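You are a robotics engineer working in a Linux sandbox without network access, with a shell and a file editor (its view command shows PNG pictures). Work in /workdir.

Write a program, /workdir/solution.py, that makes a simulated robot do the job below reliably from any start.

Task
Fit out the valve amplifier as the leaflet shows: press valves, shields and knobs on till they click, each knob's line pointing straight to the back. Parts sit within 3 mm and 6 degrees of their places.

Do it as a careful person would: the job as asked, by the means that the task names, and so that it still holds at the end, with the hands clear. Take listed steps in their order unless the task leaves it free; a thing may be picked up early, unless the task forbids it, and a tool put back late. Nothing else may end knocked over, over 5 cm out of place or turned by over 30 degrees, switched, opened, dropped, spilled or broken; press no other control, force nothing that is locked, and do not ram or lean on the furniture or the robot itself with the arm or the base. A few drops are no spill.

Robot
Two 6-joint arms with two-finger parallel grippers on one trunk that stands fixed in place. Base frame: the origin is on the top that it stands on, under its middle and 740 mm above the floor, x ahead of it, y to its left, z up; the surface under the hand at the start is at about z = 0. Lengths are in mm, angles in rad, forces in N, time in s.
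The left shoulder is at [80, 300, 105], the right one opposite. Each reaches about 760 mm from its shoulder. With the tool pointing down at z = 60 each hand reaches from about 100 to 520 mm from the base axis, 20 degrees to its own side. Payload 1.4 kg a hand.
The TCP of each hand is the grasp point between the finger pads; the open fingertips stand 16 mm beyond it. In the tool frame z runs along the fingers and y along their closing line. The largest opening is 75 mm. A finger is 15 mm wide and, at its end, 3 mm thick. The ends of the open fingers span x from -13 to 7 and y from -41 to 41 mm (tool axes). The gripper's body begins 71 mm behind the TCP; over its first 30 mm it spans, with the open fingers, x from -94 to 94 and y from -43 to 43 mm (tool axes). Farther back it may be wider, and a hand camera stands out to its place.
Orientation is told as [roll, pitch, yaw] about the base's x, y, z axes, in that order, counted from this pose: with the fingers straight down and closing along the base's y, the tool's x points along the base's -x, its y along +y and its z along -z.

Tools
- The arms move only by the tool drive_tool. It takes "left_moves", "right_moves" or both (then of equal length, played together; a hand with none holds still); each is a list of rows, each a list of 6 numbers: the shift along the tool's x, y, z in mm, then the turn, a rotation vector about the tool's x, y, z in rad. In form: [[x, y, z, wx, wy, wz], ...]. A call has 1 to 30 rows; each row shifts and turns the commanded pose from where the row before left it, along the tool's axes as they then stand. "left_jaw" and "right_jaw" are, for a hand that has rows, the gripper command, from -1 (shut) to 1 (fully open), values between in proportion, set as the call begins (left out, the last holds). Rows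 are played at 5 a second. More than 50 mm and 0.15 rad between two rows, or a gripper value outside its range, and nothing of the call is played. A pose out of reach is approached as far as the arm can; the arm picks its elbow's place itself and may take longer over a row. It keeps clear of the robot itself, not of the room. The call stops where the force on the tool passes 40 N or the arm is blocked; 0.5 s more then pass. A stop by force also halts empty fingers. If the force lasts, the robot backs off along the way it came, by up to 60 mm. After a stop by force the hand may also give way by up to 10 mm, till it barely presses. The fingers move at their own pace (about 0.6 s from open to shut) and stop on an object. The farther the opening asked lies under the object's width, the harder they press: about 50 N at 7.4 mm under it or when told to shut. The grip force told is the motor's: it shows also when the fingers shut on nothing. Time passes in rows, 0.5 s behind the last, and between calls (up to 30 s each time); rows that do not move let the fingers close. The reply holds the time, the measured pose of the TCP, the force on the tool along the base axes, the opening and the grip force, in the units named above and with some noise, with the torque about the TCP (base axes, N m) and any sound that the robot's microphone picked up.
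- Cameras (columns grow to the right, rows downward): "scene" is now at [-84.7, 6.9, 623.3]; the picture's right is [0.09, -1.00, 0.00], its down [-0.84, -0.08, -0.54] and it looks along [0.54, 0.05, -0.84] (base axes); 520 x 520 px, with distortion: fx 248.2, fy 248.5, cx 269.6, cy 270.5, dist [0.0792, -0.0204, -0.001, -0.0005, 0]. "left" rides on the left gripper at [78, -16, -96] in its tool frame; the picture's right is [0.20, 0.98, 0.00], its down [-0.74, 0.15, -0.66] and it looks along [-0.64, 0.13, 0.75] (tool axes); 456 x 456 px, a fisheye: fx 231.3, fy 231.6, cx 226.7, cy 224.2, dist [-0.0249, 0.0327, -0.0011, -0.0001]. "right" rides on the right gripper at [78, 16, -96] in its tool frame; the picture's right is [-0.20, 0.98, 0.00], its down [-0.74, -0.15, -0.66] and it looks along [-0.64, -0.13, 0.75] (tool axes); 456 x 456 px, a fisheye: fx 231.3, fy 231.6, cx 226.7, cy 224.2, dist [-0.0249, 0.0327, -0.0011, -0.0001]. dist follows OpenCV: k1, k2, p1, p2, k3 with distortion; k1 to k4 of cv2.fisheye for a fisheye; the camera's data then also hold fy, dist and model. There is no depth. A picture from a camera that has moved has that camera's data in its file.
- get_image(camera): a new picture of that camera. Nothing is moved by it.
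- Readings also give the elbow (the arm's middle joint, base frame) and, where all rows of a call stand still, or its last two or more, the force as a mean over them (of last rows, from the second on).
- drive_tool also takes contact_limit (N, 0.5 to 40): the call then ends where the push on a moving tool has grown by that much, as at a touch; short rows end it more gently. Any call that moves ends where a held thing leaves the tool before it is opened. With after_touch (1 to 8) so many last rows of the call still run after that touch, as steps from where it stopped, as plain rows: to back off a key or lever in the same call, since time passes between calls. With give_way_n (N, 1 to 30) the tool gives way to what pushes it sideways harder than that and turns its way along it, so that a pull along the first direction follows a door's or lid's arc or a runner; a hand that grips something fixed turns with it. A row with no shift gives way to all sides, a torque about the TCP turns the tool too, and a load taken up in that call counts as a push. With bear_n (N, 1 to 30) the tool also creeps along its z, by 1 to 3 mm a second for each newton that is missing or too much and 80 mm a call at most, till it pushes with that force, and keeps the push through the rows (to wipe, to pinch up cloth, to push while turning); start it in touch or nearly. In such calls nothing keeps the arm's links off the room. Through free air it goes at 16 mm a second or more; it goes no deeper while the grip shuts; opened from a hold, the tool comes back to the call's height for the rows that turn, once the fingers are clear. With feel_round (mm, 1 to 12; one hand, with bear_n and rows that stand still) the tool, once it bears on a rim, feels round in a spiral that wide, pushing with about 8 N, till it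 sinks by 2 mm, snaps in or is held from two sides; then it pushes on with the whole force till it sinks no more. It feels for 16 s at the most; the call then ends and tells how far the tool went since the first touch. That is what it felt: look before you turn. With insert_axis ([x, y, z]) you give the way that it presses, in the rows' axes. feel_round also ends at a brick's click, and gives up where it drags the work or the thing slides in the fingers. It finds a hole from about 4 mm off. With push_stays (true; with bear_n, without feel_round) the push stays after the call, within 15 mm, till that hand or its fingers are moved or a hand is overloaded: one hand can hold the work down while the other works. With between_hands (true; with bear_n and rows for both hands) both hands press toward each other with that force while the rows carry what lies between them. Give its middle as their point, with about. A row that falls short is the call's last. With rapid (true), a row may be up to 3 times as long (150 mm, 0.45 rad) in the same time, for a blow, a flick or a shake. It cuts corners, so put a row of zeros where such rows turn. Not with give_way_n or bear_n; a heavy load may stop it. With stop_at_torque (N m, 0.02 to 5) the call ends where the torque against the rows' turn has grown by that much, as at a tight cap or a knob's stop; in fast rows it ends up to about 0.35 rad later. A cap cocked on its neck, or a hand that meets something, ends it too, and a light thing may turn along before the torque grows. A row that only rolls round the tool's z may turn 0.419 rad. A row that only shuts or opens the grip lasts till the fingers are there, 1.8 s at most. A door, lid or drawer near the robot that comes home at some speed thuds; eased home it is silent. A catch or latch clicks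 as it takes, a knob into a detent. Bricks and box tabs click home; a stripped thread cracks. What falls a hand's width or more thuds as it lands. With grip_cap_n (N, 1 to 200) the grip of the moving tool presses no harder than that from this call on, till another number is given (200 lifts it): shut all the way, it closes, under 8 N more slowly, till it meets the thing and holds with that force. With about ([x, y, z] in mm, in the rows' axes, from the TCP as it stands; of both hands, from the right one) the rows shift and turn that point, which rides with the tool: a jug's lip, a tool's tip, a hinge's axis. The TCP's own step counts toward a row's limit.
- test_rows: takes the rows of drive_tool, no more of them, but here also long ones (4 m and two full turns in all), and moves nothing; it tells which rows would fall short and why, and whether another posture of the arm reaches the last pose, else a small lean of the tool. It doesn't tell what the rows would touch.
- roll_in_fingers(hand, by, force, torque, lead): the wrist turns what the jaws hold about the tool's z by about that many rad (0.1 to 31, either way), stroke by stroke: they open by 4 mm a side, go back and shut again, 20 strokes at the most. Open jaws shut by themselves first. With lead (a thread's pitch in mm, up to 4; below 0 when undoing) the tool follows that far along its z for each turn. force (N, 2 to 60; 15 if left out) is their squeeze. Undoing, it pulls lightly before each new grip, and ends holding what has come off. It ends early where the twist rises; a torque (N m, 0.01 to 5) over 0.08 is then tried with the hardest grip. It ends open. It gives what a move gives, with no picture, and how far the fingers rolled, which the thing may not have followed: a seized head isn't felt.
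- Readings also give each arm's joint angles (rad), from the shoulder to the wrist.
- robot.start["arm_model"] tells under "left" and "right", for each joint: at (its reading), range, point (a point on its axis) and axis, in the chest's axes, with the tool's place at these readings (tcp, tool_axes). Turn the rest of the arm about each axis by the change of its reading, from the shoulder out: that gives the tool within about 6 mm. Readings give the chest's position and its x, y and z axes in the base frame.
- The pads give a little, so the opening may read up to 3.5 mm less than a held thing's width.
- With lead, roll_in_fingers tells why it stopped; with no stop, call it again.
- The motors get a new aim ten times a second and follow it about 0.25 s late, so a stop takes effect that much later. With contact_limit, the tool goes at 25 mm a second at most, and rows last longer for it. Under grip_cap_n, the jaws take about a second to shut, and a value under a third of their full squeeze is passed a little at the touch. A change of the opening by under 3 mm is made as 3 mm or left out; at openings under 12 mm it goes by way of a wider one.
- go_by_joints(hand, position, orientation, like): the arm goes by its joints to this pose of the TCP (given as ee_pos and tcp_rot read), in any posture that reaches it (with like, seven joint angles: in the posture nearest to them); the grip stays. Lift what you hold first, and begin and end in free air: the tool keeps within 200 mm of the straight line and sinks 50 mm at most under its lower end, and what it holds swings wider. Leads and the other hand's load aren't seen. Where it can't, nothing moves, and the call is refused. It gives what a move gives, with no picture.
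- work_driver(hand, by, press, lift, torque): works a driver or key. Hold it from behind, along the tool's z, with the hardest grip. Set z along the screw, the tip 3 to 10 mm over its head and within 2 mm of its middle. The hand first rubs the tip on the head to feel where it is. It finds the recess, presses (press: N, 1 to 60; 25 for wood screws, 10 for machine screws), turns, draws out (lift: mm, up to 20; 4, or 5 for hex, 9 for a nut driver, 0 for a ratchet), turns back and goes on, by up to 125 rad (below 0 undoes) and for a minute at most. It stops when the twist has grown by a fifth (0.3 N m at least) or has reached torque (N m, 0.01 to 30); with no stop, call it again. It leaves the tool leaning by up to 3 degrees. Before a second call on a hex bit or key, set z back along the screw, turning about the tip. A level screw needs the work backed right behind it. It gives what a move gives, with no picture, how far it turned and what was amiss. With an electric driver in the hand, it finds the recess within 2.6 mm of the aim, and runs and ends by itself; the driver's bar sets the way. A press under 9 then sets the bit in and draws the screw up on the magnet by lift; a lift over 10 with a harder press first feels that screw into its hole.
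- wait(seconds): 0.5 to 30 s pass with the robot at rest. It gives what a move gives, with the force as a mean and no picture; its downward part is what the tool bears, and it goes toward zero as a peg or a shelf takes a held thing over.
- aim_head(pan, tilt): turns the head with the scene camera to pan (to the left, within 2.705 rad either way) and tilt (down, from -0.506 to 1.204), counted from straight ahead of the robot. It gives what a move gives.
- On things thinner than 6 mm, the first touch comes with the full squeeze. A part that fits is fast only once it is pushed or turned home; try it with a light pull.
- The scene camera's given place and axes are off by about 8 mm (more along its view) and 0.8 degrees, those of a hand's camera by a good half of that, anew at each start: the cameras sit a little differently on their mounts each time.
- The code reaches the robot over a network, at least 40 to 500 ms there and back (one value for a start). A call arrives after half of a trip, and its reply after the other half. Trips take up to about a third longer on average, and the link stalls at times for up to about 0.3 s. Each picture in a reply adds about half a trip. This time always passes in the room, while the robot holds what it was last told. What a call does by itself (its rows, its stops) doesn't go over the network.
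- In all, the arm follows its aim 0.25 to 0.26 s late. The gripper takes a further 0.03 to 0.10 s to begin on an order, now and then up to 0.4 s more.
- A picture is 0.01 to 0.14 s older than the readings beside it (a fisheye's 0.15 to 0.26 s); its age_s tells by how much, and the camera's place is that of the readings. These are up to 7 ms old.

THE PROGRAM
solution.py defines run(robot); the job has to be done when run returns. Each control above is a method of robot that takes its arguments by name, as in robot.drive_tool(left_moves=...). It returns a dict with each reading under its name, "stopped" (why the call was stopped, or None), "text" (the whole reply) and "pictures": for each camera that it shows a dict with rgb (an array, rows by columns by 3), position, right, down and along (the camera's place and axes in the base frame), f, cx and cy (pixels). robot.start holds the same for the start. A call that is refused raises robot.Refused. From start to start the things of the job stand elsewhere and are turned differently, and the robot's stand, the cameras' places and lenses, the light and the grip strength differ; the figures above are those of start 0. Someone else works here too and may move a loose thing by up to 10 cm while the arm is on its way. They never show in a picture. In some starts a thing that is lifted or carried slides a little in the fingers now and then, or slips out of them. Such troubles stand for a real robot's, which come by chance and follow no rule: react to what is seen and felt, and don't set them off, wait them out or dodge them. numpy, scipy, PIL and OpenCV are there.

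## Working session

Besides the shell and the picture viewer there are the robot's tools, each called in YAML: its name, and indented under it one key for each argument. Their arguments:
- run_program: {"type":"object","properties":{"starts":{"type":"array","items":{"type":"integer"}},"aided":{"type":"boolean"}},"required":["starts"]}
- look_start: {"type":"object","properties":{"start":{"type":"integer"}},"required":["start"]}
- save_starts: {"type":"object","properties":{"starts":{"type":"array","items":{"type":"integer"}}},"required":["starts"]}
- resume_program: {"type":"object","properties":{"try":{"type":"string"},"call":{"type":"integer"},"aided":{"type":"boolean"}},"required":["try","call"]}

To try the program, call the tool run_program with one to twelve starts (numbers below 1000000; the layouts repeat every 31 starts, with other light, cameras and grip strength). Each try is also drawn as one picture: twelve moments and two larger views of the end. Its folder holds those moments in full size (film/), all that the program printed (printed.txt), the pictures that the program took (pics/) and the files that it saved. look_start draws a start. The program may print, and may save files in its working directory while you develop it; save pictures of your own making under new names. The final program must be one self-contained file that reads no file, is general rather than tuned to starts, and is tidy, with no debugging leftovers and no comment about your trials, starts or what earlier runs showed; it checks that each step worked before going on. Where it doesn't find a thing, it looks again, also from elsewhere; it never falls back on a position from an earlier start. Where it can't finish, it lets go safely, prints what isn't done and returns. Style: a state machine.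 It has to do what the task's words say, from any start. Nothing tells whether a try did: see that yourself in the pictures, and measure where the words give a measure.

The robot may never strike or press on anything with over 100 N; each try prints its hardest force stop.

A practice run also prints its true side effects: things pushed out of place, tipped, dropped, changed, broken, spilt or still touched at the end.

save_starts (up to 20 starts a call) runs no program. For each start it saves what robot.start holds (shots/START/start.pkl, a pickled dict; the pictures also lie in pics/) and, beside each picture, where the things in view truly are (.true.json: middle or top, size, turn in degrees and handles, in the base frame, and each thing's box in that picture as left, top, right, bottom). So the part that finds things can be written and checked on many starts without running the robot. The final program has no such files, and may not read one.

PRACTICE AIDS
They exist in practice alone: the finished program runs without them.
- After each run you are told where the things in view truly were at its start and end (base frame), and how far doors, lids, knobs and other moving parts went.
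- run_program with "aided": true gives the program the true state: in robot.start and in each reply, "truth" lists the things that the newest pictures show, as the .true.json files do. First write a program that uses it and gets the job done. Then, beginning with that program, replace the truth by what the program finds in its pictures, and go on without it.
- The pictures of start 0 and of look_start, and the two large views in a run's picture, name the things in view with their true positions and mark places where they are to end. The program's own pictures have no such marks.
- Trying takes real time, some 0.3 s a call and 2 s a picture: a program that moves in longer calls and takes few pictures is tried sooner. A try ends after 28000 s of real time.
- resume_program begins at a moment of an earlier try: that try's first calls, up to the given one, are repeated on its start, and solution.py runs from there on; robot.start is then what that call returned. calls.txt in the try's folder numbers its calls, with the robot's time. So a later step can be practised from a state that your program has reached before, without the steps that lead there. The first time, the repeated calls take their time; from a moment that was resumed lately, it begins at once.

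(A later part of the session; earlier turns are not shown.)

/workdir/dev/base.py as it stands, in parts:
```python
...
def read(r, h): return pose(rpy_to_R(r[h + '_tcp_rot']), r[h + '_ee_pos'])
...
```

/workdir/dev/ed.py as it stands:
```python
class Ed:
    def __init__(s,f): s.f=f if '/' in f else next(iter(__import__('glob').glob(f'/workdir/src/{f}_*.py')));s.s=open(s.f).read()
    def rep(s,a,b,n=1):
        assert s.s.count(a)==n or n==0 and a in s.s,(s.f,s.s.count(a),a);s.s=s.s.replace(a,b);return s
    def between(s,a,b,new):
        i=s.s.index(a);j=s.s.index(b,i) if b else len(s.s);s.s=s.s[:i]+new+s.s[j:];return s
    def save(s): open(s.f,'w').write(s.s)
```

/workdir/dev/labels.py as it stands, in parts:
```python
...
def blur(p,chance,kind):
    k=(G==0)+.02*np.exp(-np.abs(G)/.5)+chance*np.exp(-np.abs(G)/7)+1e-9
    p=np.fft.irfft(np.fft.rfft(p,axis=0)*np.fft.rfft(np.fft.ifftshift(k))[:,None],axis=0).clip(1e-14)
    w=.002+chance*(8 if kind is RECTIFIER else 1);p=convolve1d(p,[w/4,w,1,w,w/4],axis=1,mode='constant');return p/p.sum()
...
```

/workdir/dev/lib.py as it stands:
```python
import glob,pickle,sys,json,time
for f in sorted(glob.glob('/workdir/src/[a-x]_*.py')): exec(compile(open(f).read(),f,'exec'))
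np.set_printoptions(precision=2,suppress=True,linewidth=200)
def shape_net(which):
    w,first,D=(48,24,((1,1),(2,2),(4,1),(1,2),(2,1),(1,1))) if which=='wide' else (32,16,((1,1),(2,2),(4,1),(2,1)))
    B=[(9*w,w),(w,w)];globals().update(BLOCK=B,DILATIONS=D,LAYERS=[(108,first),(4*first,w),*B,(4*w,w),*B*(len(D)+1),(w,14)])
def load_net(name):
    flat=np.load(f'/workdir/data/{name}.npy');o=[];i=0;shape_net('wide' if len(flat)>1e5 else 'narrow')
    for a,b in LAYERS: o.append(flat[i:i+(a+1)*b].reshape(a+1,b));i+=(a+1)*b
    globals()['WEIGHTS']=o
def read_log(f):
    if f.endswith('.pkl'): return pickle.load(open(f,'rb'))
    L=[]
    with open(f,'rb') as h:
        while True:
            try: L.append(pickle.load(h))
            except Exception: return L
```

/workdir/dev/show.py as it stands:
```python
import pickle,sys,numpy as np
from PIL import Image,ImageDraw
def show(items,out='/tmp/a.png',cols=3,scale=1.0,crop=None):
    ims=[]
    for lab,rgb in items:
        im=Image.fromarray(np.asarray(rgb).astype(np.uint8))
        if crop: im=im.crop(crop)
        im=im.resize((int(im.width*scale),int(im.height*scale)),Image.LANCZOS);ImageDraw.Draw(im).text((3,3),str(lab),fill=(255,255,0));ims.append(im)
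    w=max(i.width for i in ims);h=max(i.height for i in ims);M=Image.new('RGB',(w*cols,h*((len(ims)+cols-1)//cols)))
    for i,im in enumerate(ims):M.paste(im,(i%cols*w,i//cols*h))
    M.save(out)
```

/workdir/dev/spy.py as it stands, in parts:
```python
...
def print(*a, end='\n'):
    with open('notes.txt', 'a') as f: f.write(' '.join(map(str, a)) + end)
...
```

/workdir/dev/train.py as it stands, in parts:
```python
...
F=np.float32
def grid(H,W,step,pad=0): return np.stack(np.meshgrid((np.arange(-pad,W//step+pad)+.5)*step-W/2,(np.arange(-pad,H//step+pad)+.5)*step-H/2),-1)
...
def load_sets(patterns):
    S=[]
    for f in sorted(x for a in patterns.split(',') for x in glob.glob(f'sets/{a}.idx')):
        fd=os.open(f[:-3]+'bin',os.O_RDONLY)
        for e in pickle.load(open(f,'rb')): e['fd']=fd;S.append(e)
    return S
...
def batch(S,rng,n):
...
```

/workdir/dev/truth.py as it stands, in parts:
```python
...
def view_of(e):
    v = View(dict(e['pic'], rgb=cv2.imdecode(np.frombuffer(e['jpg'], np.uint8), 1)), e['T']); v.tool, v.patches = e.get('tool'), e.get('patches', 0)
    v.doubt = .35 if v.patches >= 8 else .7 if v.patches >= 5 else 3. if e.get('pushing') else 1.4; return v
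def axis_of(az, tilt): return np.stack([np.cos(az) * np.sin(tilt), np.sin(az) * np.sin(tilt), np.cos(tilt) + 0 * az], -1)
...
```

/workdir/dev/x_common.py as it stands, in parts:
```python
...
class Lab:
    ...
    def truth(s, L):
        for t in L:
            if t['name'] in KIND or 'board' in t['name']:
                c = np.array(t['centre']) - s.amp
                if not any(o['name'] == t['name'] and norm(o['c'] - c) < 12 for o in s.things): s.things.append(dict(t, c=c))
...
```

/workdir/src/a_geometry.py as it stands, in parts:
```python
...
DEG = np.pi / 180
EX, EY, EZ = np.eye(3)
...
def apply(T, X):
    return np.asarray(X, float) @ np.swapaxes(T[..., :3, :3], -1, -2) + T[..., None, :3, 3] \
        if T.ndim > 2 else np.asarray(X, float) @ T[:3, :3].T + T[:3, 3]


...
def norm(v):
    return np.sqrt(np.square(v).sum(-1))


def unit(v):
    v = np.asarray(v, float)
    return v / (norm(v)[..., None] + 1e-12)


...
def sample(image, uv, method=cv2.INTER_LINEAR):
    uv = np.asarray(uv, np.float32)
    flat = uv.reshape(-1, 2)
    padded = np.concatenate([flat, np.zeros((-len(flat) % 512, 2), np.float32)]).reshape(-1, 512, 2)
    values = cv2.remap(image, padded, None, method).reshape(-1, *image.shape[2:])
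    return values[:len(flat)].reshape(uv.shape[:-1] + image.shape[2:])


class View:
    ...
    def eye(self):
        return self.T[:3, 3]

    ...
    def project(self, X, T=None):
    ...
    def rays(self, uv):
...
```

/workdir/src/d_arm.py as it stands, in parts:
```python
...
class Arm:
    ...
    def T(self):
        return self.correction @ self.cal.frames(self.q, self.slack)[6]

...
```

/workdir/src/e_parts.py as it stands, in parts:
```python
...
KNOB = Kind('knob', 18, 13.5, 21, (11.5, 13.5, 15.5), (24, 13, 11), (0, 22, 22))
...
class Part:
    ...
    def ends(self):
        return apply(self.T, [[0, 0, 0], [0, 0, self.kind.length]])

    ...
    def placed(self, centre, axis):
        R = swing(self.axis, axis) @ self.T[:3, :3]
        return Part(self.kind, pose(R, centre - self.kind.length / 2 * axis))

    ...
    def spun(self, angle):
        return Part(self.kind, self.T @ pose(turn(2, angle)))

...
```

View /tmp/a.png

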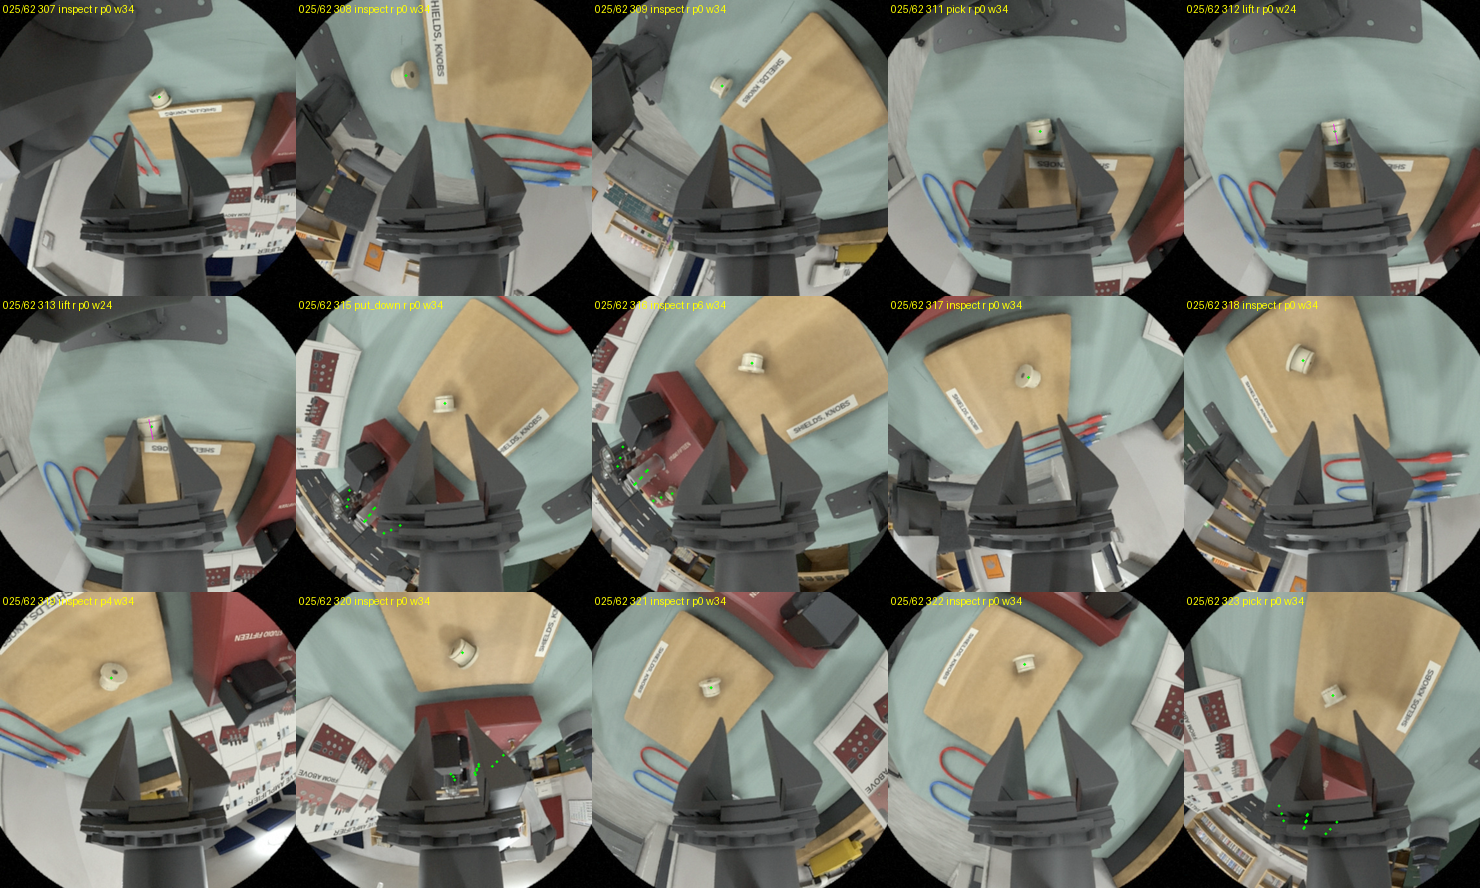

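```bash
cd /workdir && cat dev/labels.py; cat dev/label_all.sh dev/flip.py; cat dev/train.py
```

```text
# usage: labels.py net logs... -> sets/NAME.idx (+ .bin); sets/NAME.tracks lists the lying parts
import os;os.environ['OPENBLAS_NUM_THREADS']='1'
exec(open('dev/lib.py').read()); exec(open('dev/truth.py').read());load_net(sys.argv[1])
from scipy.ndimage import convolve1d
TH=np.arange(720)*.5*DEG;PS=np.arange(-12,12.1,1)*DEG
AX=np.stack([np.sin(TH)[:,None]*np.cos(PS),np.sin(PS)+0*TH[:,None],np.cos(TH)[:,None]*np.cos(PS)],-1)
G=np.arange(-360,360)*.5
def blur(p,chance,kind):
    k=(G==0)+.02*np.exp(-np.abs(G)/.5)+chance*np.exp(-np.abs(G)/7)+1e-9
    p=np.fft.irfft(np.fft.rfft(p,axis=0)*np.fft.rfft(np.fft.ifftshift(k))[:,None],axis=0).clip(1e-14)
    w=.002+chance*(8 if kind is RECTIFIER else 1);p=convolve1d(p,[w/4,w,1,w,w/4],axis=1,mode='constant');return p/p.sum()
def parts_in(e): return [(NAMES[t['name']],np.array(t['centre'])-e['amp'],t) for t in e['truth'] if t['name'] in NAMES]
def sigma(e): return .35 if e['patches']>=10 else .7 if e['patches']>=5 else 3. if e['pushing'] else 1.6
def holds(L):
    mount={e['cam']:inv(e['tool'])@e['T'] for e in L};segs=[];cur=None
    for i,e in enumerate(L):
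        if not e['held']: cur=None;continue
        k=next(k for k in KINDS if k.name==e['held'][0]);own=e['cam']==e['held'][2]
        if cur is None or cur['kind'] is not k or cur['arm']!=e['held'][2]: cur=dict(kind=k,arm=e['held'][2],obs=[],T0=e['held'][1]);segs.append(cur)
        if own: cur['obs'].append(dict(tool=e['T']@inv(mount[e['cam']]),s=sigma(e),idx=[],t=None,time=e['time'],tag=e['tag']))
        if not cur['obs'] or cur['obs'][-1]['time']!=e['time']: continue
        o=cur['obs'][-1];o['idx'].append(i);c=apply(o['tool'],Part(k,e['held'][1]).centre)
        near=[(norm(p-c),p,t) for kk,p,t in parts_in(e) if kk is k and norm(p-c)<30 and abs(apply(inv(o['tool']),p)[1])<6]
        if near and o['t'] is None and e['opening' ]>0: _,o['c'],o['t']=min(near,key=lambda x:x[0])
    for s in segs:
        k=s['kind'];O=[o for o in s['obs'] if o['t'] is not None and k.across.width-6<L[o['idx'][0]]['opening']<2*k.radius+2];s['O']=O
        if not O: continue
        runs=[]
        for o in O:
            o['ct']=apply(inv(o['tool']),o['c']);o['new']=True
            if runs:
                w=np.array([1/p['s']**2 for p in runs[-1]]);m=w@np.array([p['ct'] for p in runs[-1]])/w.sum();o['new']=norm(o['ct']-m)>2.9*np.sqrt(o['s']**2+1/w.sum()) or norm(o['ct']-m)>3
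            if o['new']: runs.append([])
            runs[-1].append(o)
        for r in runs:
            w=np.array([1/p['s']**2 for p in r]);m=w@np.array([p['ct'] for p in r])/w.sum()
            for o in r: o['m'],o['ms']=m,max(np.sqrt(1/w.sum()),.45*min(p['s'] for p in r))
        a0=s['T0'][:3,2];d=wrap(TH-np.arctan2(a0[0],a0[2]))/DEG
        p=(np.exp(-np.abs(d)/2)+.3*np.exp(-(180-np.abs(d))/2)+1e-6)[:,None]*np.exp(-np.abs(PS/DEG)/(2 if k is RECTIFIER else .7));p/=p.sum();F=[]
        for o in O:
            o['ch']=.02 if o['new'] else .002 if o['tag'] in('press','retry') else 2e-4;st=.45 if o['s']<.8 else .7
            o['like']=(np.exp(-np.square((np.arccos((AX@o['tool'][2,:3]).clip(-1,1))/DEG-o['t']['tilt'])/st)/2)+1e-8).astype('f')
            p=blur(p,o['ch'],k)*o['like'];p/=p.sum();F.append(p.astype('f'))
        b=np.ones_like(p)
        for o,f in zip(O[::-1],F[::-1]):
            post=f*b;post/=post.sum();a=np.einsum('ij,ijk->k',post,AX);o['sd']=np.sqrt(max(2*(1-norm(a)),0))/DEG;o['a']=unit(a);b=blur(b*o.pop('like'),o['ch'],k)
    return segs
def track_axis(tr,L,hint):
    k,c,t=tr['k'],tr['c'],tr['t'];tilt=t['tilt']*DEG
    if t['tilt']<=1 or t['tilt']>=179: return EZ*np.sign(np.cos(tilt)),'stand',9
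    seat=min((s for s in SEATS if s.kind is k),key=lambda s:norm((s.centre-c)[:2]));d=(c-seat.ends[0])[:2]
    if t['tilt']<20 and c[2]>DECK and abs(norm(d)-k.length/2*np.sin(tilt))<1.1 and k is not KNOB: return axis_of(np.arctan2(d[1],d[0]),tilt),'stand',9
    if t['tilt']<=3 and k is KNOB: return EZ,'stand',9
    idx=[]
    for i in sorted(tr['idx'],key=lambda i:norm(L[i]['T'][:3,3]-c)+60*(L[i]['tag']=='pick')):
        eye=L[i]['T'][:3,3]
        if len(idx)<7 and norm(eye-c)<330 and all(norm(eye-L[j]['T'][:3,3])>40 for j in idx): idx.append(i)
    V=[view_of(L[i]) for i in idx]
    for v,i in zip(V,idx): v.doubt=1.5*sigma(L[i])
    V=[v for v in V if shows(v,c)];flat=abs(t['tilt']-90)<5;yaw=t['yaw']*DEG;res=[]
    def snapped(az): d=wrap(4*(az-yaw))/4;return az-d*(abs(d)<7*DEG)
    if flat and hint is not None: return axis_of(snapped(np.arctan2(hint[1],hint[0])),tilt),'lying',8
    if len(V)<2: return None,'unknown',0
    if flat:
        az=np.arange(0,180,2)*DEG;A=axis_of(az,tilt);S=0
        for v in V:
            im=np.log(cv2.GaussianBlur(v.rgb.astype('f'),(0,0),.8)+10);n=unit(np.cross(A,c-v.eye))
            P=c+A[:,None,None]*np.linspace(-.36,.36,16)[:,None,None]*k.length+n[:,None,None]*np.arange(-k.radius-2,k.radius+2.1,1)[:,None]
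            d=np.diff(sample(im,v.project(P)),axis=2);x=np.sqrt(np.square(d.mean(1)).sum(-1)).sum(1)-.5*np.sqrt(d.var(1).sum(-1)).sum(1);S=S+(x-np.median(x))/(x.std()+.5)
        az=snapped(az[S.argmax()]);res=[refined(Part(k,np.eye(4)).placed(c,axis_of(a,tilt)),V,(.1,.1,2,.5,.5,.5),2)[1].sum() for a in(az,az+np.pi)]
        return axis_of(az+np.pi*(res[1]>res[0]),tilt),'lying',abs(res[0]-res[1])
    for az in yaw+np.arange(8 if 20<t['tilt']<160 else 4)*np.pi/(4 if 20<t['tilt']<160 else 2):
        p,sup=refined(Part(k,np.eye(4)).placed(c,axis_of(az,tilt)),V,(.1,.1,40,.5,.5,.5),3);res.append((sup.sum(),np.arctan2(p.axis[1],p.axis[0])))
    best=max(res);other=max([r[0] for r in res if abs(wrap(r[1]-best[1]))>.6],default=0);margin=best[0]-other
    if best[0]<1 or not flat and margin<.25*best[0] and t['tilt']>4: return None,'unknown',0
    return axis_of(snapped(best[1]) if flat else best[1],tilt),'lying' if t['tilt']>12 else 'stand',margin if flat else 7
FLIPS=eval(open('dev/flips.txt').read()) if os.path.exists('dev/flips.txt') else {}
for f in sys.argv[2:]:
    name=os.path.basename(f)[:-4];L=read_log(f);segs=holds(L);held={};t0=time.time();cnt={}
    for s in segs:
        for o in s['obs']:
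            for i in o['idx']: held[i]=(s['kind'],o)
    tracks=[];rows=[]
    for i,e in enumerate(L):
        row=[];h=held.get(i)
        for k,c,t in parts_in(e):
            if h and h[0] is k and 'a' in h[1] and norm(c-h[1]['c'])<2.5: row.append((k,c,t,'held'));continue
            if e['held'] and e['held'][0]==k.name and norm(apply(e['held'][3],Part(k,e['held'][1]).centre)-c)<25: row.append((k,c,t,None));continue
            tr=next((r for r in tracks[::-1] if r['k'] is k and norm(r['c']-c)<(3.5 if t['tilt']>60 else 1.8) and abs(r['t']['tilt']-t['tilt'])<=(2 if t['tilt']>60 else 1) and (t['tilt']<60 or abs(np.sin((r['t']['yaw']-t['yaw'])*DEG))<.06)),None)
            if tr is None: tr=dict(k=k,c=c,t=t,idx=[]);tracks.append(tr)
            tr['idx'].append(i);row.append((k,c,t,tr))
        if h and 'a' in h[1] and not any(r[3]=='held' for r in row) and e['cam']==e['held'][2]: row.append((h[0],h[1]['c'],h[1]['t'],'held'))
        rows.append(row)
    for n,tr in enumerate(tracks):
        hint=None
        for s in segs:
            for o in s['O'][:1]+s['O'][-1:]:
                if s['kind'] is tr['k'] and o['sd']<5 and norm((o['c']-tr['c'])[:2])<9 and abs(o['t']['tilt']-90)<15 and any(abs(p['t']['tilt']-90)>8 for p in s['O']) and min(abs(i-o['idx'][0]) for i in tr['idx'])<14: hint=o['tool'][:3,:3]@o['a']
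        tr['a'],tr['why'],tr['margin']=track_axis(tr,L,hint)
    for tr in sorted(tracks,key=lambda r:-r['margin']):
        if tr['a'] is not None and abs(tr['t']['tilt']-90)<5:
            o=next((o for o in tracks if o['k'] is tr['k'] and o['a'] is not None and o['margin']>tr['margin'] and norm(o['c']-tr['c'])<20 and abs(o['a']@tr['a'])>.9),None)
            if o: tr['a']=tr['a']*np.where([1,1,0],np.sign(o['a']@tr['a']),1);tr['margin']=o['margin']-1e-3;tr['child']=o
    lying=[]
    for tr in tracks:
        if tr['a'] is not None and abs(tr['t']['tilt']-90)<5:
            root=tr
            while 'child' in root: root=root['child']
            key=(name,*root['c'].round().astype(int).tolist());fl=np.sign(root['a'][:2]@FLIPS[key]) if key in FLIPS else 1
            if root is tr: lying.append(dict(key=key,k=KINDS.index(tr['k']),c=tr['c'],a=tr['a']*(fl or 1),margin=tr['margin'],idx=tr['idx'],amp=L[0]['amp']))
            if fl==0 or tr['margin']<(1.5 if tr['k'] is SHIELD else .8) and key not in FLIPS: tr['why']='unknown'
            tr['final']=tr['a']*[fl,fl,1]
    out=[];blob=open(f'sets/{name}.bin','wb')
    for i,(e,row) in enumerate(zip(L,rows)):
        labs=[];noise=sigma(e)
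        for k,c,t,tr in row:
            l=dict(k=KINDS.index(k),c=c,a=None,why='unknown')
            if tr=='held':
                o=held[i][1];own=e['cam']==e['held'][2];m=apply(o['tool'],o['m'])
                if o['sd']<1.6+2*(k is KNOB): l.update(a=o['tool'][:3,:3]@o['a'],why='held',c=m if own else m.clip(c-.5,c+.5) if o['s']<.8 else c,noise=max(o['ms'],.25*o['sd']) if own else np.hypot(noise,.2*o['sd']))
            elif tr and tr['why']!='unknown':
                a=tr.get('final',tr['a'])
                if abs(t['tilt']-90)<5 and abs(tr['t']['tilt']-90)<5: a=axis_of(np.arctan2(a[1],a[0]),t['tilt']*DEG)
                seat=next((s for s in SEATS if s.kind is k and norm(s.centre-c)<1 and t['tilt']<=1),None)
                l.update(a=a,why=tr['why'],c=seat.centre if seat and t['tilt']==0 else c)
            cnt[l['why']]=cnt.get(l['why'],0)+1;labs.append(l)
        labs=[l for l in labs if not(l['k']==2 and any(m['k']==3 and norm(m['c']-l['c'])<22 and abs(l['c'][0])<5 for m in labs))]
        png=cv2.imencode('.png',depth_of(e))[1].tobytes();at=blob.tell();blob.write(e['jpg']);blob.write(png)
        out.append(dict(at=(at,len(e['jpg']),len(png)),pic={k:e['pic'][k] for k in('f','fy','cx','cy','dist','model')},T=e['T'],labs=labs,noise=noise,tag=e['tag'],run=name,i=i,cam=e['cam'],own=bool(e['held']) and e['held'][2]==e['cam'],holding=e['held'] and e['held'][0]))
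    for e in out:
        if e['tag']=='calibrate': e['tag']='cal'
    add_unlisted(out)
    for e in out:
        e['labs']=[l for l in e['labs'] if l['why']!='unlisted' or not any(m['why']=='held' and norm(m['c']-l['c'])<30 for m in e['labs'])]
    eyes=np.array([e['T'][:3,3] for e in out]);Z=np.array([e['T'][:3,2] for e in out]);H=np.array([str(e['holding'])+e['cam'] for e in out])
    same=(norm(eyes[:,None]-eyes)<18)&(Z@Z.T>.985)&(H[:,None]==H)
    for e,n in zip(out,same.sum(1)): e['weight']=n**-.8
    pickle.dump(out,open(f'sets/{name}.idx','wb'));pickle.dump(lying,open(f'sets/{name}.tracks','wb'))
    sd=[o['sd'] for s in segs for o in s['O']]
    print(name,len(out),cnt,f"weight {sum(e['weight'] for e in out):.0f} sd {np.percentile(sd or [0],[50,90])} lying {len(lying)} unsure {sum(l['margin']<7 for l in lying)} {time.time()-t0:.0f}s",flush=True)
net=$1; shift; A=(); B=(); i=0
for f in "$@"; do if ((i++%2)); then A+=($f); else B+=($f); fi; done
python3 dev/labels.py $net "${A[@]}" > /tmp/l1.txt 2>&1 &
python3 dev/labels.py $net "${B[@]}" > /tmp/l2.txt 2>&1; wait; cat /tmp/l1.txt /tmp/l2.txt | sort | tr -d "'{}:" | cut -c1-150
# flip.py "flipped numbers" "skipped numbers": records the look at the last v_tracks montage
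import pickle,sys,os,glob
F=eval(open('dev/flips.txt').read()) if os.path.exists('dev/flips.txt') else {}
fl,sk=(set(map(int,a.split())) for a in sys.argv[1:3])
for n,key in enumerate(pickle.load(open('/tmp/keys.pkl','rb'))):
    a=next(t['a'] for t in pickle.load(open(f'sets/{key[0]}.tracks','rb')) if t['key']==key)*(-1 if n in fl else 1)
    F[key]=(0,0) if n in sk else (round(float(a[0]),2),round(float(a[1]),2))
open('dev/flips.txt','w').write(repr(F))
import os
os.environ['OPENBLAS_NUM_THREADS']='1'
exec(open('dev/lib.py').read()); exec(open('dev/truth.py').read())
import multiprocessing as mp
shape_net('wide')
cv2.setNumThreads(1)
F=np.float32
def grid(H,W,step,pad=0): return np.stack(np.meshgrid((np.arange(-pad,W//step+pad)+.5)*step-W/2,(np.arange(-pad,H//step+pad)+.5)*step-H/2),-1)
SHAPES=[(128,64),(96,80),(64,96)];GR={s:(grid(*s,4),grid(*s,8,1)) for s in SHAPES}
def crop(e,v,rng,target,up,shape,aug=True):
    H,Wd=shape;CELL,GC=GR[shape];d=target-v.eye;D=norm(d);s=PIXEL*np.exp(rng.normal()*rng.choice([.05,.15])*aug)
    z=d/D;x=unit(np.cross(-up,z));A=np.column_stack([x,np.cross(z,x),z])
    if aug and rng.random()<.5: A=A*[-1,1,1]
    m=v.project(target+s*GC@A[:,:2].T).astype(F);m=cv2.resize(m,(Wd+16,H+16),interpolation=cv2.INTER_LINEAR)[8:-8,8:-8]
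    im=cv2.remap(v.rgb,m,None,cv2.INTER_LINEAR).astype(F);level=e['level']
    hide=None
    if aug:
        if rng.random()<.22:
            hide=np.zeros((H,Wd),'u1');c0=rng.uniform(-1,1,2)*[Wd/2,H/2]+[Wd/2,H/2];a=rng.uniform(0,6.3);u=np.array([np.cos(a),np.sin(a)]);n_=u[::-1]*[1,-1];b=rng.uniform(3,10)
            cv2.fillConvexPoly(hide,np.array([c0+b*n_,c0-b*n_,c0+90*u-rng.uniform(10,40)*n_,c0+90*u+rng.uniform(10,40)*n_]).astype(np.int32),1);mask=cv2.blur(hide.astype(F),(3,3))[...,None]
            y0,x0=rng.integers(90,240,2);other=v.rgb[y0:y0+H,x0:x0+Wd].astype(F) if rng.random()<.4 else F(level*rng.uniform(.35,.8))+rng.standard_normal((H,Wd,1),F)*F(2)
            im=im+mask*(other-im);hide=hide[2::4,2::4]>0
        if rng.random()<.25: im=cv2.GaussianBlur(im,(0,0),rng.uniform(.4,1.))
        gain=np.exp(rng.normal()*.2);gam=np.exp(rng.normal()*.12)
        im=F(level*gain)*(im/F(level))**F(gam)*np.exp(rng.normal(size=3)*.07).astype(F);level=level*gain*np.exp(rng.normal()*.15)
        if rng.random()<.5: k=np.exp(rng.normal()*.2);im=cv2.transform(im,np.eye(3)*k+(1-k)/3)
        if rng.random()<.35: im+=cv2.resize(rng.standard_normal((H*3//4,Wd*3//4,3),F),(Wd,H))*F(rng.uniform(1,5))
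        im=im.clip(0,255)
    cls=np.zeros(CELL.shape[:2],int);w=np.ones(cls.shape,F);off=np.zeros(cls.shape+(2,2),F);depth=np.full(cls.shape,1e9);who=np.full(cls.shape,-1);rng_=np.zeros(cls.shape);wo=np.zeros(cls.shape,F);nz=np.zeros(cls.shape,F)
    ends=(e['ends']-v.eye)@A;pp=ends[...,:2]/np.maximum(ends[...,2:],1)*D/s
    for n in np.flatnonzero((ends[...,2].min(1)>30)&(np.abs(pp.mean(1))<[Wd/2+80,H/2+80]).all(1)):
        l=e['labs'][n];k=KINDS[l['k']];p=pp[n];z=ends[n,:,2].mean();sc=D/z/s
        if l['a'] is None: m_=norm(CELL-p[0])<(k.length/2+10)*sc;w[m_]=0;cls[m_]=0;wo[m_]=0;depth[m_]=0;continue
        q=p.mean(0)+(p-p.mean(0))*(1-min(1.2*k.radius/k.length,.5));u=q[1]-q[0];t=((CELL-q[0])@u/(u@u+1e-6)).clip(0,1);dist=norm(CELL-q[0]-t[...,None]*u)/sc
        zz=z-12*(k is SHIELD);inside=(dist<k.radius*.85)&(zz<depth);du=(p[1]-p[0])/(k.length*sc);amiss=abs(du[0]) if du[1]<0 else norm(du)
        if amiss>.62: w[inside]=1;cls[inside]=0;wo[inside]=0;depth[inside]=zz;continue
        w[(dist<k.radius*1.25+1)&(cls==0)]=0;ok=amiss<.36 and .65<sc*PIXEL<1.5 and l['why']!='unlisted'
        cls[inside]=(l['k']+1)*ok;depth[inside]=zz;off[inside]=(p-CELL[inside][:,None]);w[inside]=ok;wo[inside]=ok*l.get('trust',1);who[inside]=n;nz[inside]=l.get('noise',e['noise'])/PIXEL;d0,d1=norm(ends[n]);rng_[inside]=d0+(d1-d0)*t[inside]-.7*k.radius
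    if cls.any():
        i,j=np.nonzero(cls);uv=m[i*4+2,j*4+2];out=~v.inside(uv,0);px=(uv/4).astype(int).clip(0,113);dd=rng_[i,j]
        maybe=e['lo'][px[:,1],px[:,0]]<dd/2;sure=(e['hi'][px[:,1],px[:,0]]<dd/2)|out
        w[i[maybe],j[maybe]]=.1;wo[i[maybe],j[maybe]]*=.6;cls[i[sure],j[sure]]=0;wo[i[sure],j[sure]]=0;w[i[sure],j[sure]]=.6
    if hide is not None: w[hide&(cls>0)]=.3;cls[hide]=0;wo[hide]=0
    return np.log(im+F(10))-F(np.log(level+10)),cls,w,off,wo,who,nz
def load_sets(patterns):
    S=[]
    for f in sorted(x for a in patterns.split(',') for x in glob.glob(f'sets/{a}.idx')):
        fd=os.open(f[:-3]+'bin',os.O_RDONLY)
        for e in pickle.load(open(f,'rb')): e['fd']=fd;S.append(e)
    return S
K3=np.ones((3,3),'u1')
def opened(e):
    at,a,b=e['at'];raw=os.pread(e['fd'],a+b,at);v=view_of(dict(e,jpg=raw[:a]));depth=cv2.imdecode(np.frombuffer(raw[a:],'u1'),0)
    if 'p' not in e:
        e['level']=np.exp(v.level)-10;c=np.array([l['c'] for l in e['labs']]).reshape(-1,3)
        e['ends']=np.array([l['c']+np.outer([-.5,.5],(l['a'] if l['a'] is not None else 0*EZ)*KINDS[l['k']].length) for l in e['labs']]).reshape(-1,2,3)
        e['p']=np.array([{'held':9,'lying':4,'stand':1,'unknown':.001,'unlisted':.001}[l['why']] for l in e['labs']])*(norm(c-v.eye)<400)*v.inside(v.project(c),5)*(200/norm(c-v.eye).clip(120))**2 if len(c) else np.zeros(0)
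        if len(c):
            P=e['ends'][:,:1]+(e['ends'][:,1:]-e['ends'][:,:1])*np.linspace(.1,.9,7)[:,None];px=(v.project(P)/4).astype(int).clip(0,113);R=np.array([KINDS[l['k']].radius for l in e['labs']])
            e['vis']=(depth[px[...,1],px[...,0]]>(norm(P-v.eye)-R[:,None])/2).mean(1);e['p']*=.05+e['vis']
    return dict(e,lo=cv2.erode(depth,K3),hi=cv2.dilate(depth,K3)),v
def batch(S,rng,n):
    while n>0:
        e,v=opened(S[np.searchsorted(PS,rng.random())]);p=e['p']
        for _ in range(2):
            up=EZ if rng.random()<.3 else rng.normal(size=3);shape=SHAPES[rng.integers(3)];r=rng.random()
            if p.sum()>.01 and r<.86:
                l=e['labs'][rng.choice(len(p),p=p/p.sum())];t=l['c'];k=KINDS[l['k']]
                if r<.74 and l['a'] is not None:
                    up=l['a']+rng.normal(size=3)*rng.choice([.05,.17]);seen=norm(np.cross(up,unit(t-v.eye)))*k.length;shape=SHAPES[0 if seen>50 else 1 if rng.random()<.7 else 2]
                    if r<.06: up=-up
                t=t+rng.normal(size=3)*rng.choice([4,8,12])
            else:
                r=v.rays(rng.uniform(50,400,2));t=v.eye+r*np.clip((v.eye[2]-rng.uniform(10,80))/max(-r[2],.01),100,420)
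            n-=1;yield crop(e,v,rng,t,up,shape)
def nb(x,step=(1,1)):
    H,W,C=x.shape;a,b=step;p=np.zeros((H+2*a,W+2*b,C),F);p[a:-a,b:-b]=x;s=p.strides
    return np.ndarray((H,W,3,3,C),F,p,0,(s[0],s[1],s[0]*a,s[1]*b,s[2])).reshape(H,W,9*C)
def s2d(x): H,W,C=x.shape;return x.reshape(H//2,2,W//2,2,C).transpose(0,2,1,3,4).reshape(H//2,W//2,4*C)
def d2s(x): H,W,C=x.shape;return x.reshape(H,W,2,2,C//4).transpose(0,2,1,3,4).reshape(2*H,2*W,C//4)
def step(Wt,FL,G,x,cls,w,off,wo,who,nz):
    X={}
    def dense(i,x): X[i]=x.reshape(-1,x.shape[-1]);y=X[i]@Wt[i][1:];y+=Wt[i][0];return y.reshape(*x.shape[:2],-1)
    def back(i,g,need=True):
        g2=g.reshape(-1,g.shape[-1]);G[i][1:]+=X[i].T@g2;G[i][0]+=ONE[:len(g2)]@g2
        if need: return (g2@Wt[i][1:].T).reshape(*g.shape[:2],-1)
    def act(i,g): g*=(X[i]>0).reshape(g.shape);return g
    def res(i,x,d=(1,1)): return x+dense(i+1,np.maximum(dense(i,nb(x,d)),0))
    def res_back(i,g,d=(1,1)):
        h=act(i+1,back(i+1,g));back(i,h,False);return g+(nb(h,d).reshape(-1,9*h.shape[2])@FL[i]).reshape(g.shape)
    fine=res(2,dense(1,s2d(np.maximum(dense(0,nb(s2d(x))),0))));c=dense(4,s2d(np.maximum(fine,0)))
    for j,d in enumerate(DILATIONS): c=res(5+2*j,c,d)
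    j=5+2*len(DILATIONS);y=dense(j+2,np.maximum(res(j,fine+c.repeat(2,0).repeat(2,1)),0))
    g=np.zeros_like(y);z=y[...,:6];p=np.exp(z-z.max(-1,keepdims=True));p/=p.sum(-1,keepdims=True);oh=np.eye(6,dtype=F)[cls];pt=(p*oh).sum(-1)
    g[...,:6]=(p-oh)*(w*(.4+1-pt))[...,None];ce=-(np.log(pt+1e-9)*w).sum();m=(cls>0)&(wo>0);stat=np.zeros(8);stat[0]=ce/100
    if m.any():
        ym=y[m];e=ym[:,6:10]*8-off[m].reshape(-1,4);r=np.sqrt(e*e+.02);ls=ym[:,10:].clip(-2,4);s0=np.exp(ls);nm=nz[m][:,None];s=s0+nm;k=.22*np.sqrt(s)*wo[m][:,None]*np.where(nm>1.5,.6,1)
        ge=e/(r*s)*k;gs=(1/s-r/s**2)*s0*k;wm=who[m];stat[1:3]=np.log(r).mean(1).sum(),len(r)
        for n in np.unique(wm):
            sel=wm==n
            if sel.sum()<14 or wo[m][sel].mean()<.65*wo[m][sel].max(): continue
            noise=nm[sel][0,0];a=1/s0[sel]**2;tot=a.sum(0);a/=tot;E=(a*e[sel]).sum(0);sp=np.sqrt(8/tot)+noise;R=np.sqrt(E*E+(.6*noise)**2);gE=POOL*E/R/np.sqrt(sp)*wo[m][sel].max()*(.4 if noise>1.5 else 1)
            ge[sel]+=gE*a;gs[sel]+=(gE*a*(e[sel]-E)*-2*.3).clip(-.5,.5)
            if noise<.5: stat[3:7]+=np.log(np.abs(E)+.3);stat[7]+=1
        g[m,6:10]=ge*8*.4;g[m,10:]=gs*((ls>-2)|(gs<0))*((ls<4)|(gs>0))
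    g=res_back(j,act(j+2,back(j+2,g/100)));gc=g[::2,::2]+g[1::2,::2]+g[::2,1::2]+g[1::2,1::2]
    for j,d in list(enumerate(DILATIONS))[::-1]: gc=res_back(5+2*j,gc,d)
    g=res_back(2,g+d2s(act(4,back(4,gc))));back(0,d2s(act(1,back(1,g))),False);return stat
ONE=np.ones(8192,F);POOL=float(os.environ.get('POOL',4))
def split(flat):
    o=[];i=0
    for a,b in LAYERS: o.append(flat[i:i+(a+1)*b].reshape(a+1,b));i+=(a+1)*b
    return o
SIZE=sum((a+1)*b for a,b in LAYERS)
def grads(flat,out,rng,B):
    Wt=split(flat);out[:]=0;G=split(out);FL={i:np.ascontiguousarray(W[1:].reshape(9,-1,W.shape[1])[::-1].transpose(0,2,1).reshape(9*W.shape[1],-1)) for i,W in enumerate(Wt) if len(W)==BLOCK[0][0]+1}
    return np.sum([step(Wt,FL,G,*s) for s in batch(S,rng,B)],0)
def orth(M):
    T=M.shape[0]>M.shape[1];X=(M.T if T else M)/(np.linalg.norm(M)+1e-9)
    for _ in range(5): A=X@X.T;X=3.4445*X+(-4.775*A+2.0315*A@A)@X
    return X.T if T else X
if __name__=='__main__':
    name,sets,steps,lr=sys.argv[1],sys.argv[2],int(sys.argv[3]),float(sys.argv[4]);B=8
    S=load_sets(sets);PS=np.array([e['weight']*{'cal':.4,'survey':1.1,'inspect':1.3,'align':1.6,'press':1.6}.get(e['tag'],1) for e in S]);print(len(S),PS.sum());PS=np.cumsum(PS/PS.sum());PS[-1]=1
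    sh=[np.frombuffer(mp.RawArray('f',SIZE),F) for _ in range(2)];rng=np.random.default_rng(int(time.time()));flat=np.zeros(SIZE,F)
    for i,W in enumerate(split(flat)): W[1:]=rng.normal(size=W[1:].shape)*np.sqrt(2/len(W))*(.2 if len(W)==BLOCK[1][0]+1 else 1)
    split(flat)[-1][0,[0,10,11,12,13]]=3,2,2,2,2
    if len(sys.argv)>5: flat=np.load(sys.argv[5])
    a,b=mp.Pipe()
    def work():
        r=np.random.default_rng(int(time.time())+1)
        while b.recv(): b.send(grads(sh[0],sh[1],r,B))
    mp.get_context('fork').Process(target=work,daemon=True).start()
    g=np.zeros(SIZE,F);m=g.copy();v=g.copy();acc=0;t0=time.time();gn=None
    for it in range(1,steps+1):
        sh[0][:]=flat;a.send(1);st=grads(sh[0],g,rng,B)+a.recv();g+=sh[1];acc=acc+st
        n=np.linalg.norm(g);gn=n if gn is None else .98*gn+.02*min(n,2*gn);g*=min(1,1.5*gn/n)
        rate=lr*min(it/200,1,(steps-it)/(.7*steps)+.005);m=.95*m+.05*g;v=.995*v+.005*g*g;adam=m/(1-.95**it)/(np.sqrt(v/(1-.995**it))+1e-9);nest=.95*m+.05*g
        for i,(W,M,A) in enumerate(zip(split(flat),split(nest),split(adam))):
            if i==len(LAYERS)-1: W-=rate*.15*A
            else: W[0]-=rate*.2*A[0];W[1:]-=rate*(orth(M[1:])+.02*W[1:])
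        if it%2000==0 or it==100:
            k=100 if it==100 else 2000;print(it,f'{time.time()-t0:.0f}s ce {acc[0]/k/16:.3f} err {np.exp(acc[1]/acc[2]):.2f} pooled {np.exp(acc[3:7]/max(acc[7],1))-.3}',flush=True);acc=0;np.save(f'data/{name}.npy',flat)
    np.save(f'data/{name}.npy',flat)
```

```bash
cd /workdir && cat > /tmp/z.py <<'E'
exec(open('dev/lib.py').read()); exec(open('dev/truth.py').read())
sys.path.insert(0,'dev')
from show import show
L=read_log('data/025_start62.log');items=[];print(len(L))
for i in [304,306,308,309,310,311,312,313,316,317,318,319,320,332,333,334,335,336,386,387,388,389,390,391,246,249,250,251,252,253]:
    if i>=len(L): continue
    e=L[i];v=view_of(e)
    K=[t for t in e['truth'] if t['name']=='control knob']
    if not K: continue
    t=max(K,key=lambda t:t['tilt']*10-norm(t['centre']-e['amp']-v.eye)/10);c=t['centre']-e['amp']
    al=unit(c-v.eye);r=unit(np.cross(al,EZ));A=np.column_stack([r,np.cross(al,r)]);g=np.stack(np.meshgrid(*[np.linspace(-22,22,220)]*2),-1)
    I=sample(v.rgb,v.project(c+g@A.T),cv2.INTER_CUBIC);items.append((f"{i} t{t['tilt']} y{t['yaw']} el{np.arcsin(-al[2])/DEG:.0f} d{norm(c-v.eye):.0f}",I))
show(items,'/tmp/a.png',cols=6,scale=1)
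E
python3 /tmp/z.py
```

```text
538
```

View /tmp/a.png

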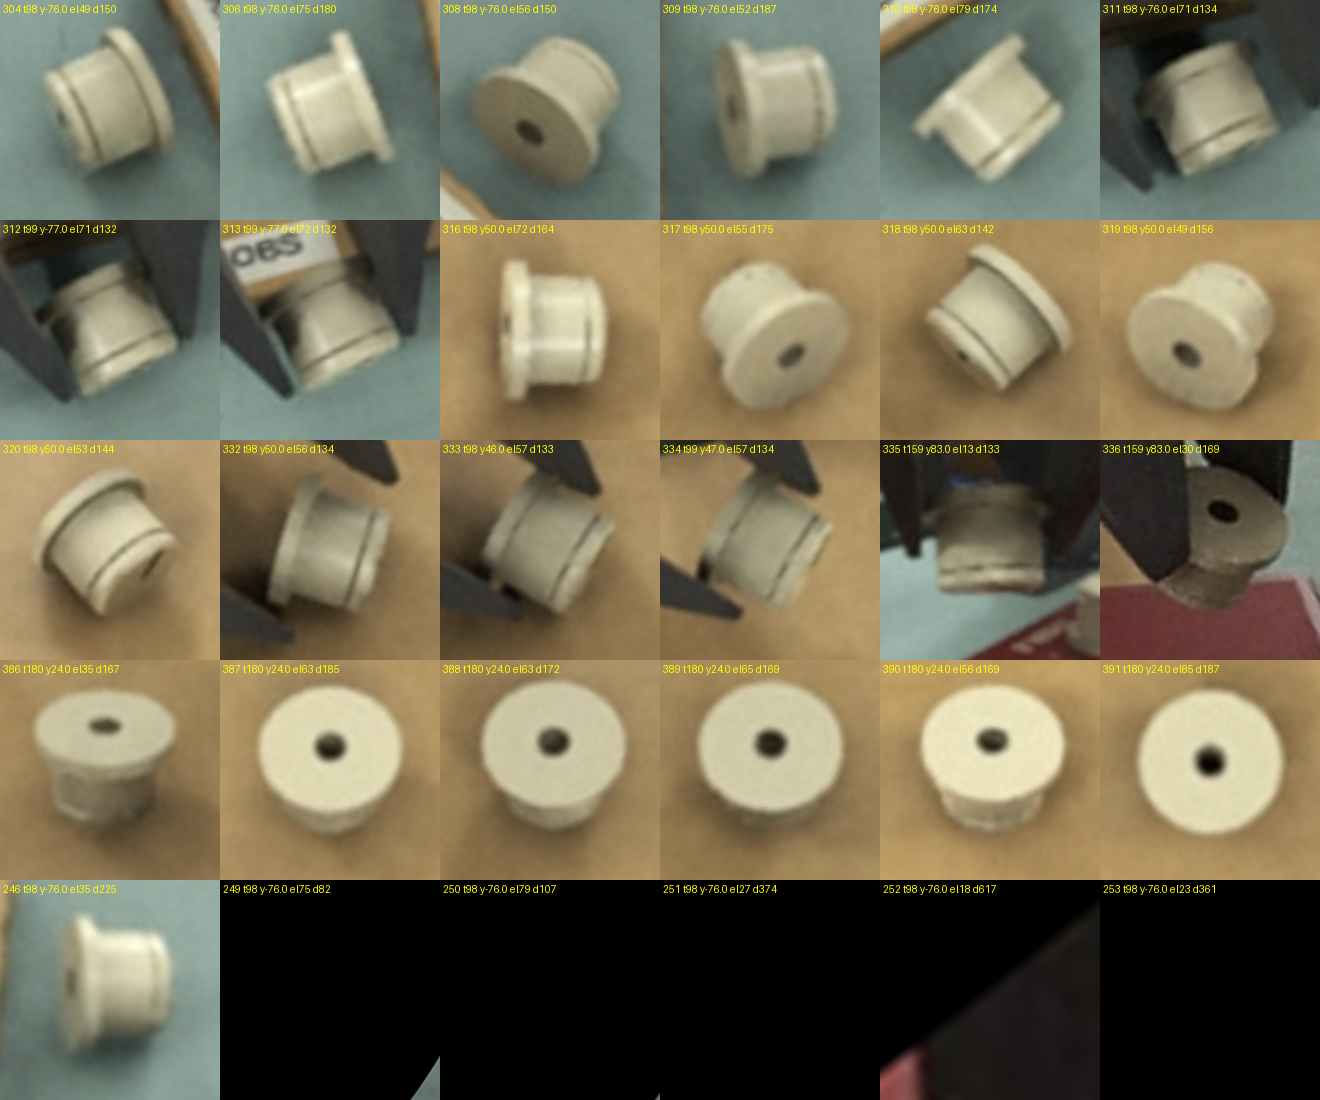

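```bash
cd /workdir && tail -2 data/net2.log && python3 - <<'E'
exec(open('dev/ed.py').read())
e=Ed('dev/train.py')
e.rep("def crop(e,v,rng,target,up,shape,aug=True):",'''def fake_knob(im,eye,P,T,rng,s):
    """P: world points of the cut's pixels (H,W,3)"""
    R=T[:3,:3].astype(F);o=((eye-T[:3,3])@R).astype(F);H,Wd=P.shape[:2];c=apply(T,9*EZ)
    off=norm(np.cross(unit(P-eye),c-eye));i,j=np.nonzero(off<19)
    if len(i)<20: return im
    i0,i1,j0,j1=i.min(),i.max()+1,j.min(),j.max()+1;d=unit(cv2.resize((P[i0:i1,j0:j1]-eye).astype(F),None,fx=2,fy=2))@R
    best=np.full(d.shape[:2],1e9);N=np.zeros(d.shape);a=np.square(d[...,:2]).sum(-1)+1e-9;b=d[...,:2]@o[:2]
    for r,z0,z1 in ((13.5,0,3.2),(10.5,3.2,17),(9.8,17,18)):
        disc=b*b-a*(o[:2]@o[:2]-r*r);t=(-b-np.sqrt(disc.clip(0)))/a;X=o+t[...,None]*d;hit=(disc>0)&(X[...,2]>z0)&(X[...,2]<z1)&(t<best);best[hit]=t[hit];N[hit]=unit(X[hit]*[1,1,0]+EZ*(r*.9*((X[hit][:,2:]-z1+1.2)/1.2).clip(0)))
        for z,sg in ((z0,-1),(z1,1)):
            t=(z-o[2])/(d[...,2]+1e-9);X=o+t[...,None]*d;hit=(norm(X[...,:2])<r)&(t<best)&(t>0)&(sg*d[...,2]<0);best[hit]=t[hit];N[hit]=sg*EZ
    m=best<1e8;X=o+np.where(m,best,0)[...,None]*d;rr=norm(X[...,:2]);n=N@R.T;dw=d@R.T;tone=np.ones(m.shape)
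    tone[(X[...,2]<.01)&(rr<3.05)]=rng.uniform(.08,.45);tone[np.abs(X[...,2]-14.7)<.35]=rng.uniform(.35,.9);tone[(X[...,2]>17.9)&(np.abs(X[...,1])<.65)&(X[...,0]>1.5)&(X[...,0]<9.3)]=rng.uniform(.15,.4)
    tone*=1-rng.uniform(0,.25)*np.exp(-np.hypot(rr-10.5,X[...,2]-3.2)/3)
    light=rng.uniform(.4,.65)+rng.uniform(.1,.28)*n[...,2];gloss=0
    for _ in range(2): l=unit(rng.normal(size=3)*[1,1,.5]+.9*EZ);light=light+rng.uniform(0,.2)*(n@l).clip(0);gloss=gloss+rng.uniform(0,.16)*((n*unit(l-dw)).sum(-1)).clip(0)**30
    if rng.random()<.3: light=light*(1-rng.uniform(.1,.5)/(1+np.exp((X-9*EZ)@unit(rng.normal(size=3))/rng.uniform(1.5,6))))
    col=rng.uniform(120,255)*((tone*light)[...,None]*[1,.965,.81]*np.exp(rng.normal(size=3)*.035)+np.asarray(gloss)[...,None])*m[...,None]
    L=np.zeros((H,Wd,4),F);L[i0:i1,j0:j1]=cv2.resize(np.dstack([col.clip(0,250),m]).astype(F),(j1-j0,i1-i0),interpolation=cv2.INTER_AREA);L=cv2.GaussianBlur(L,(0,0),norm(c-eye)/231/s*rng.uniform(.55,1.))
    if rng.random()<.8: im=im*(1-F(rng.uniform(.1,.5))*np.exp(-np.square(norm(np.cross(unit(P-eye),c-12*EZ+rng.normal(size=3)*[4,4,0]-eye))/rng.uniform(12,20))**1.5))[...,None].astype(F)
    return im*(1-L[...,3:])+L[...,:3]+L[...,3:]*cv2.blur(rng.standard_normal((H,Wd,3),F),(2,2))*F(rng.uniform(1,6))
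def with_fake(e,v,rng):
    for _ in range(6):
        near=rng.random()<.25 and not e['own'];uv=rng.normal([228,228],[8,25]) if near else rng.uniform([70,50],[390,260]);r=v.rays(uv);D=rng.uniform(115,150) if near else np.clip((v.eye[2]-15)/max(-r[2],.01),110,330);c=v.eye+D*r;px=(uv/4).astype(int).clip(0,113)
        if not near and e['lo'][px[1],px[0]]<D/2: continue
        if any(norm(np.cross(r,x-v.eye))*D/norm(x-v.eye)<34 for en in e['ends'] for x in (*en,en.mean(0))): continue
        az=rng.uniform(0,6.3);a=axis_of(az,rng.choice([98,98,98,180,180,0,rng.uniform(0,180),rng.uniform(0,180)])*DEG) if not near else unit(rng.normal(size=3))
        p=Part(KNOB,np.eye(4)).placed(c,unit(a+1e-4)).spun(rng.uniform(0,6.3));far=np.full((114,114),255,'u1')
        return dict(e,labs=e['labs']+[dict(k=4,c=c,a=a,why='lying',noise=.5)],ends=np.concatenate([e['ends'],p.ends[None]]),p=np.append(e['p']*0,1),fake=p.T,**(dict(lo=far,hi=far) if near else {}))
    return e
def crop(e,v,rng,target,up,shape,aug=True):''')
e.rep("    hide=None\n","    hide=None\n    if 'fake' in e: im=fake_knob(im,v.eye,target+s*grid(H,Wd,1)@A[:,:2].T,e['fake'],rng,s)\n")
e.rep("rng.random())]);p=e['p']","rng.random())]);e=with_fake(e,v,rng) if rng.random()<FAKE else e;p=e['p']")
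e.rep("K3=np.ones","FAKE=float(os.environ.get('FAKE',.11))\nK3=np.ones")
e.rep("if r<.06: up=-up","if r<.06+.14*(k is KNOB): up=-up if rng.random()<.5 else rng.normal(size=3)")
e.save()
E
cat > /tmp/z.py <<'E'
__name__='x';exec(open('dev/train.py').read());FAKE=1.
sys.path.insert(0,'dev')
from show import show
S=load_sets('024*');PS=np.arange(1,len(S)+1)/len(S);rng=np.random.default_rng(1);items=[];t0=time.time()
for x,cls,w,off,wo,who,nz in batch(S,rng,48):
    I=cv2.resize((np.exp(x)*100-10).clip(0,255).astype('u1'),None,fx=2,fy=2);m=(cls==5)
    if m.any():
        i,j=np.argwhere(m)[m.sum()//2];p=off[i,j]+[j*4+2,i*4+2];cv2.circle(I,tuple((2*p[0]).astype(int).tolist()),2,(255,0,0),-1);cv2.circle(I,tuple((2*p[1]).astype(int).tolist()),2,(0,0,255),-1)
    J=np.zeros((192,192,3),'u1');J[:min(192,len(I)),:I.shape[1]]=I[:192];items.append(('',J))
print(time.time()-t0);show(items,'/tmp/a.png',cols=8,scale=1)
E
python3 /tmp/z.py
```

```text
18000 3495s ce 0.237 err 1.29 pooled [0.99 1.44 1.09 1.5 ]
20000 3721s ce 0.226 err 1.27 pooled [0.97 1.44 1.08 1.48]
0.759495735168457
```

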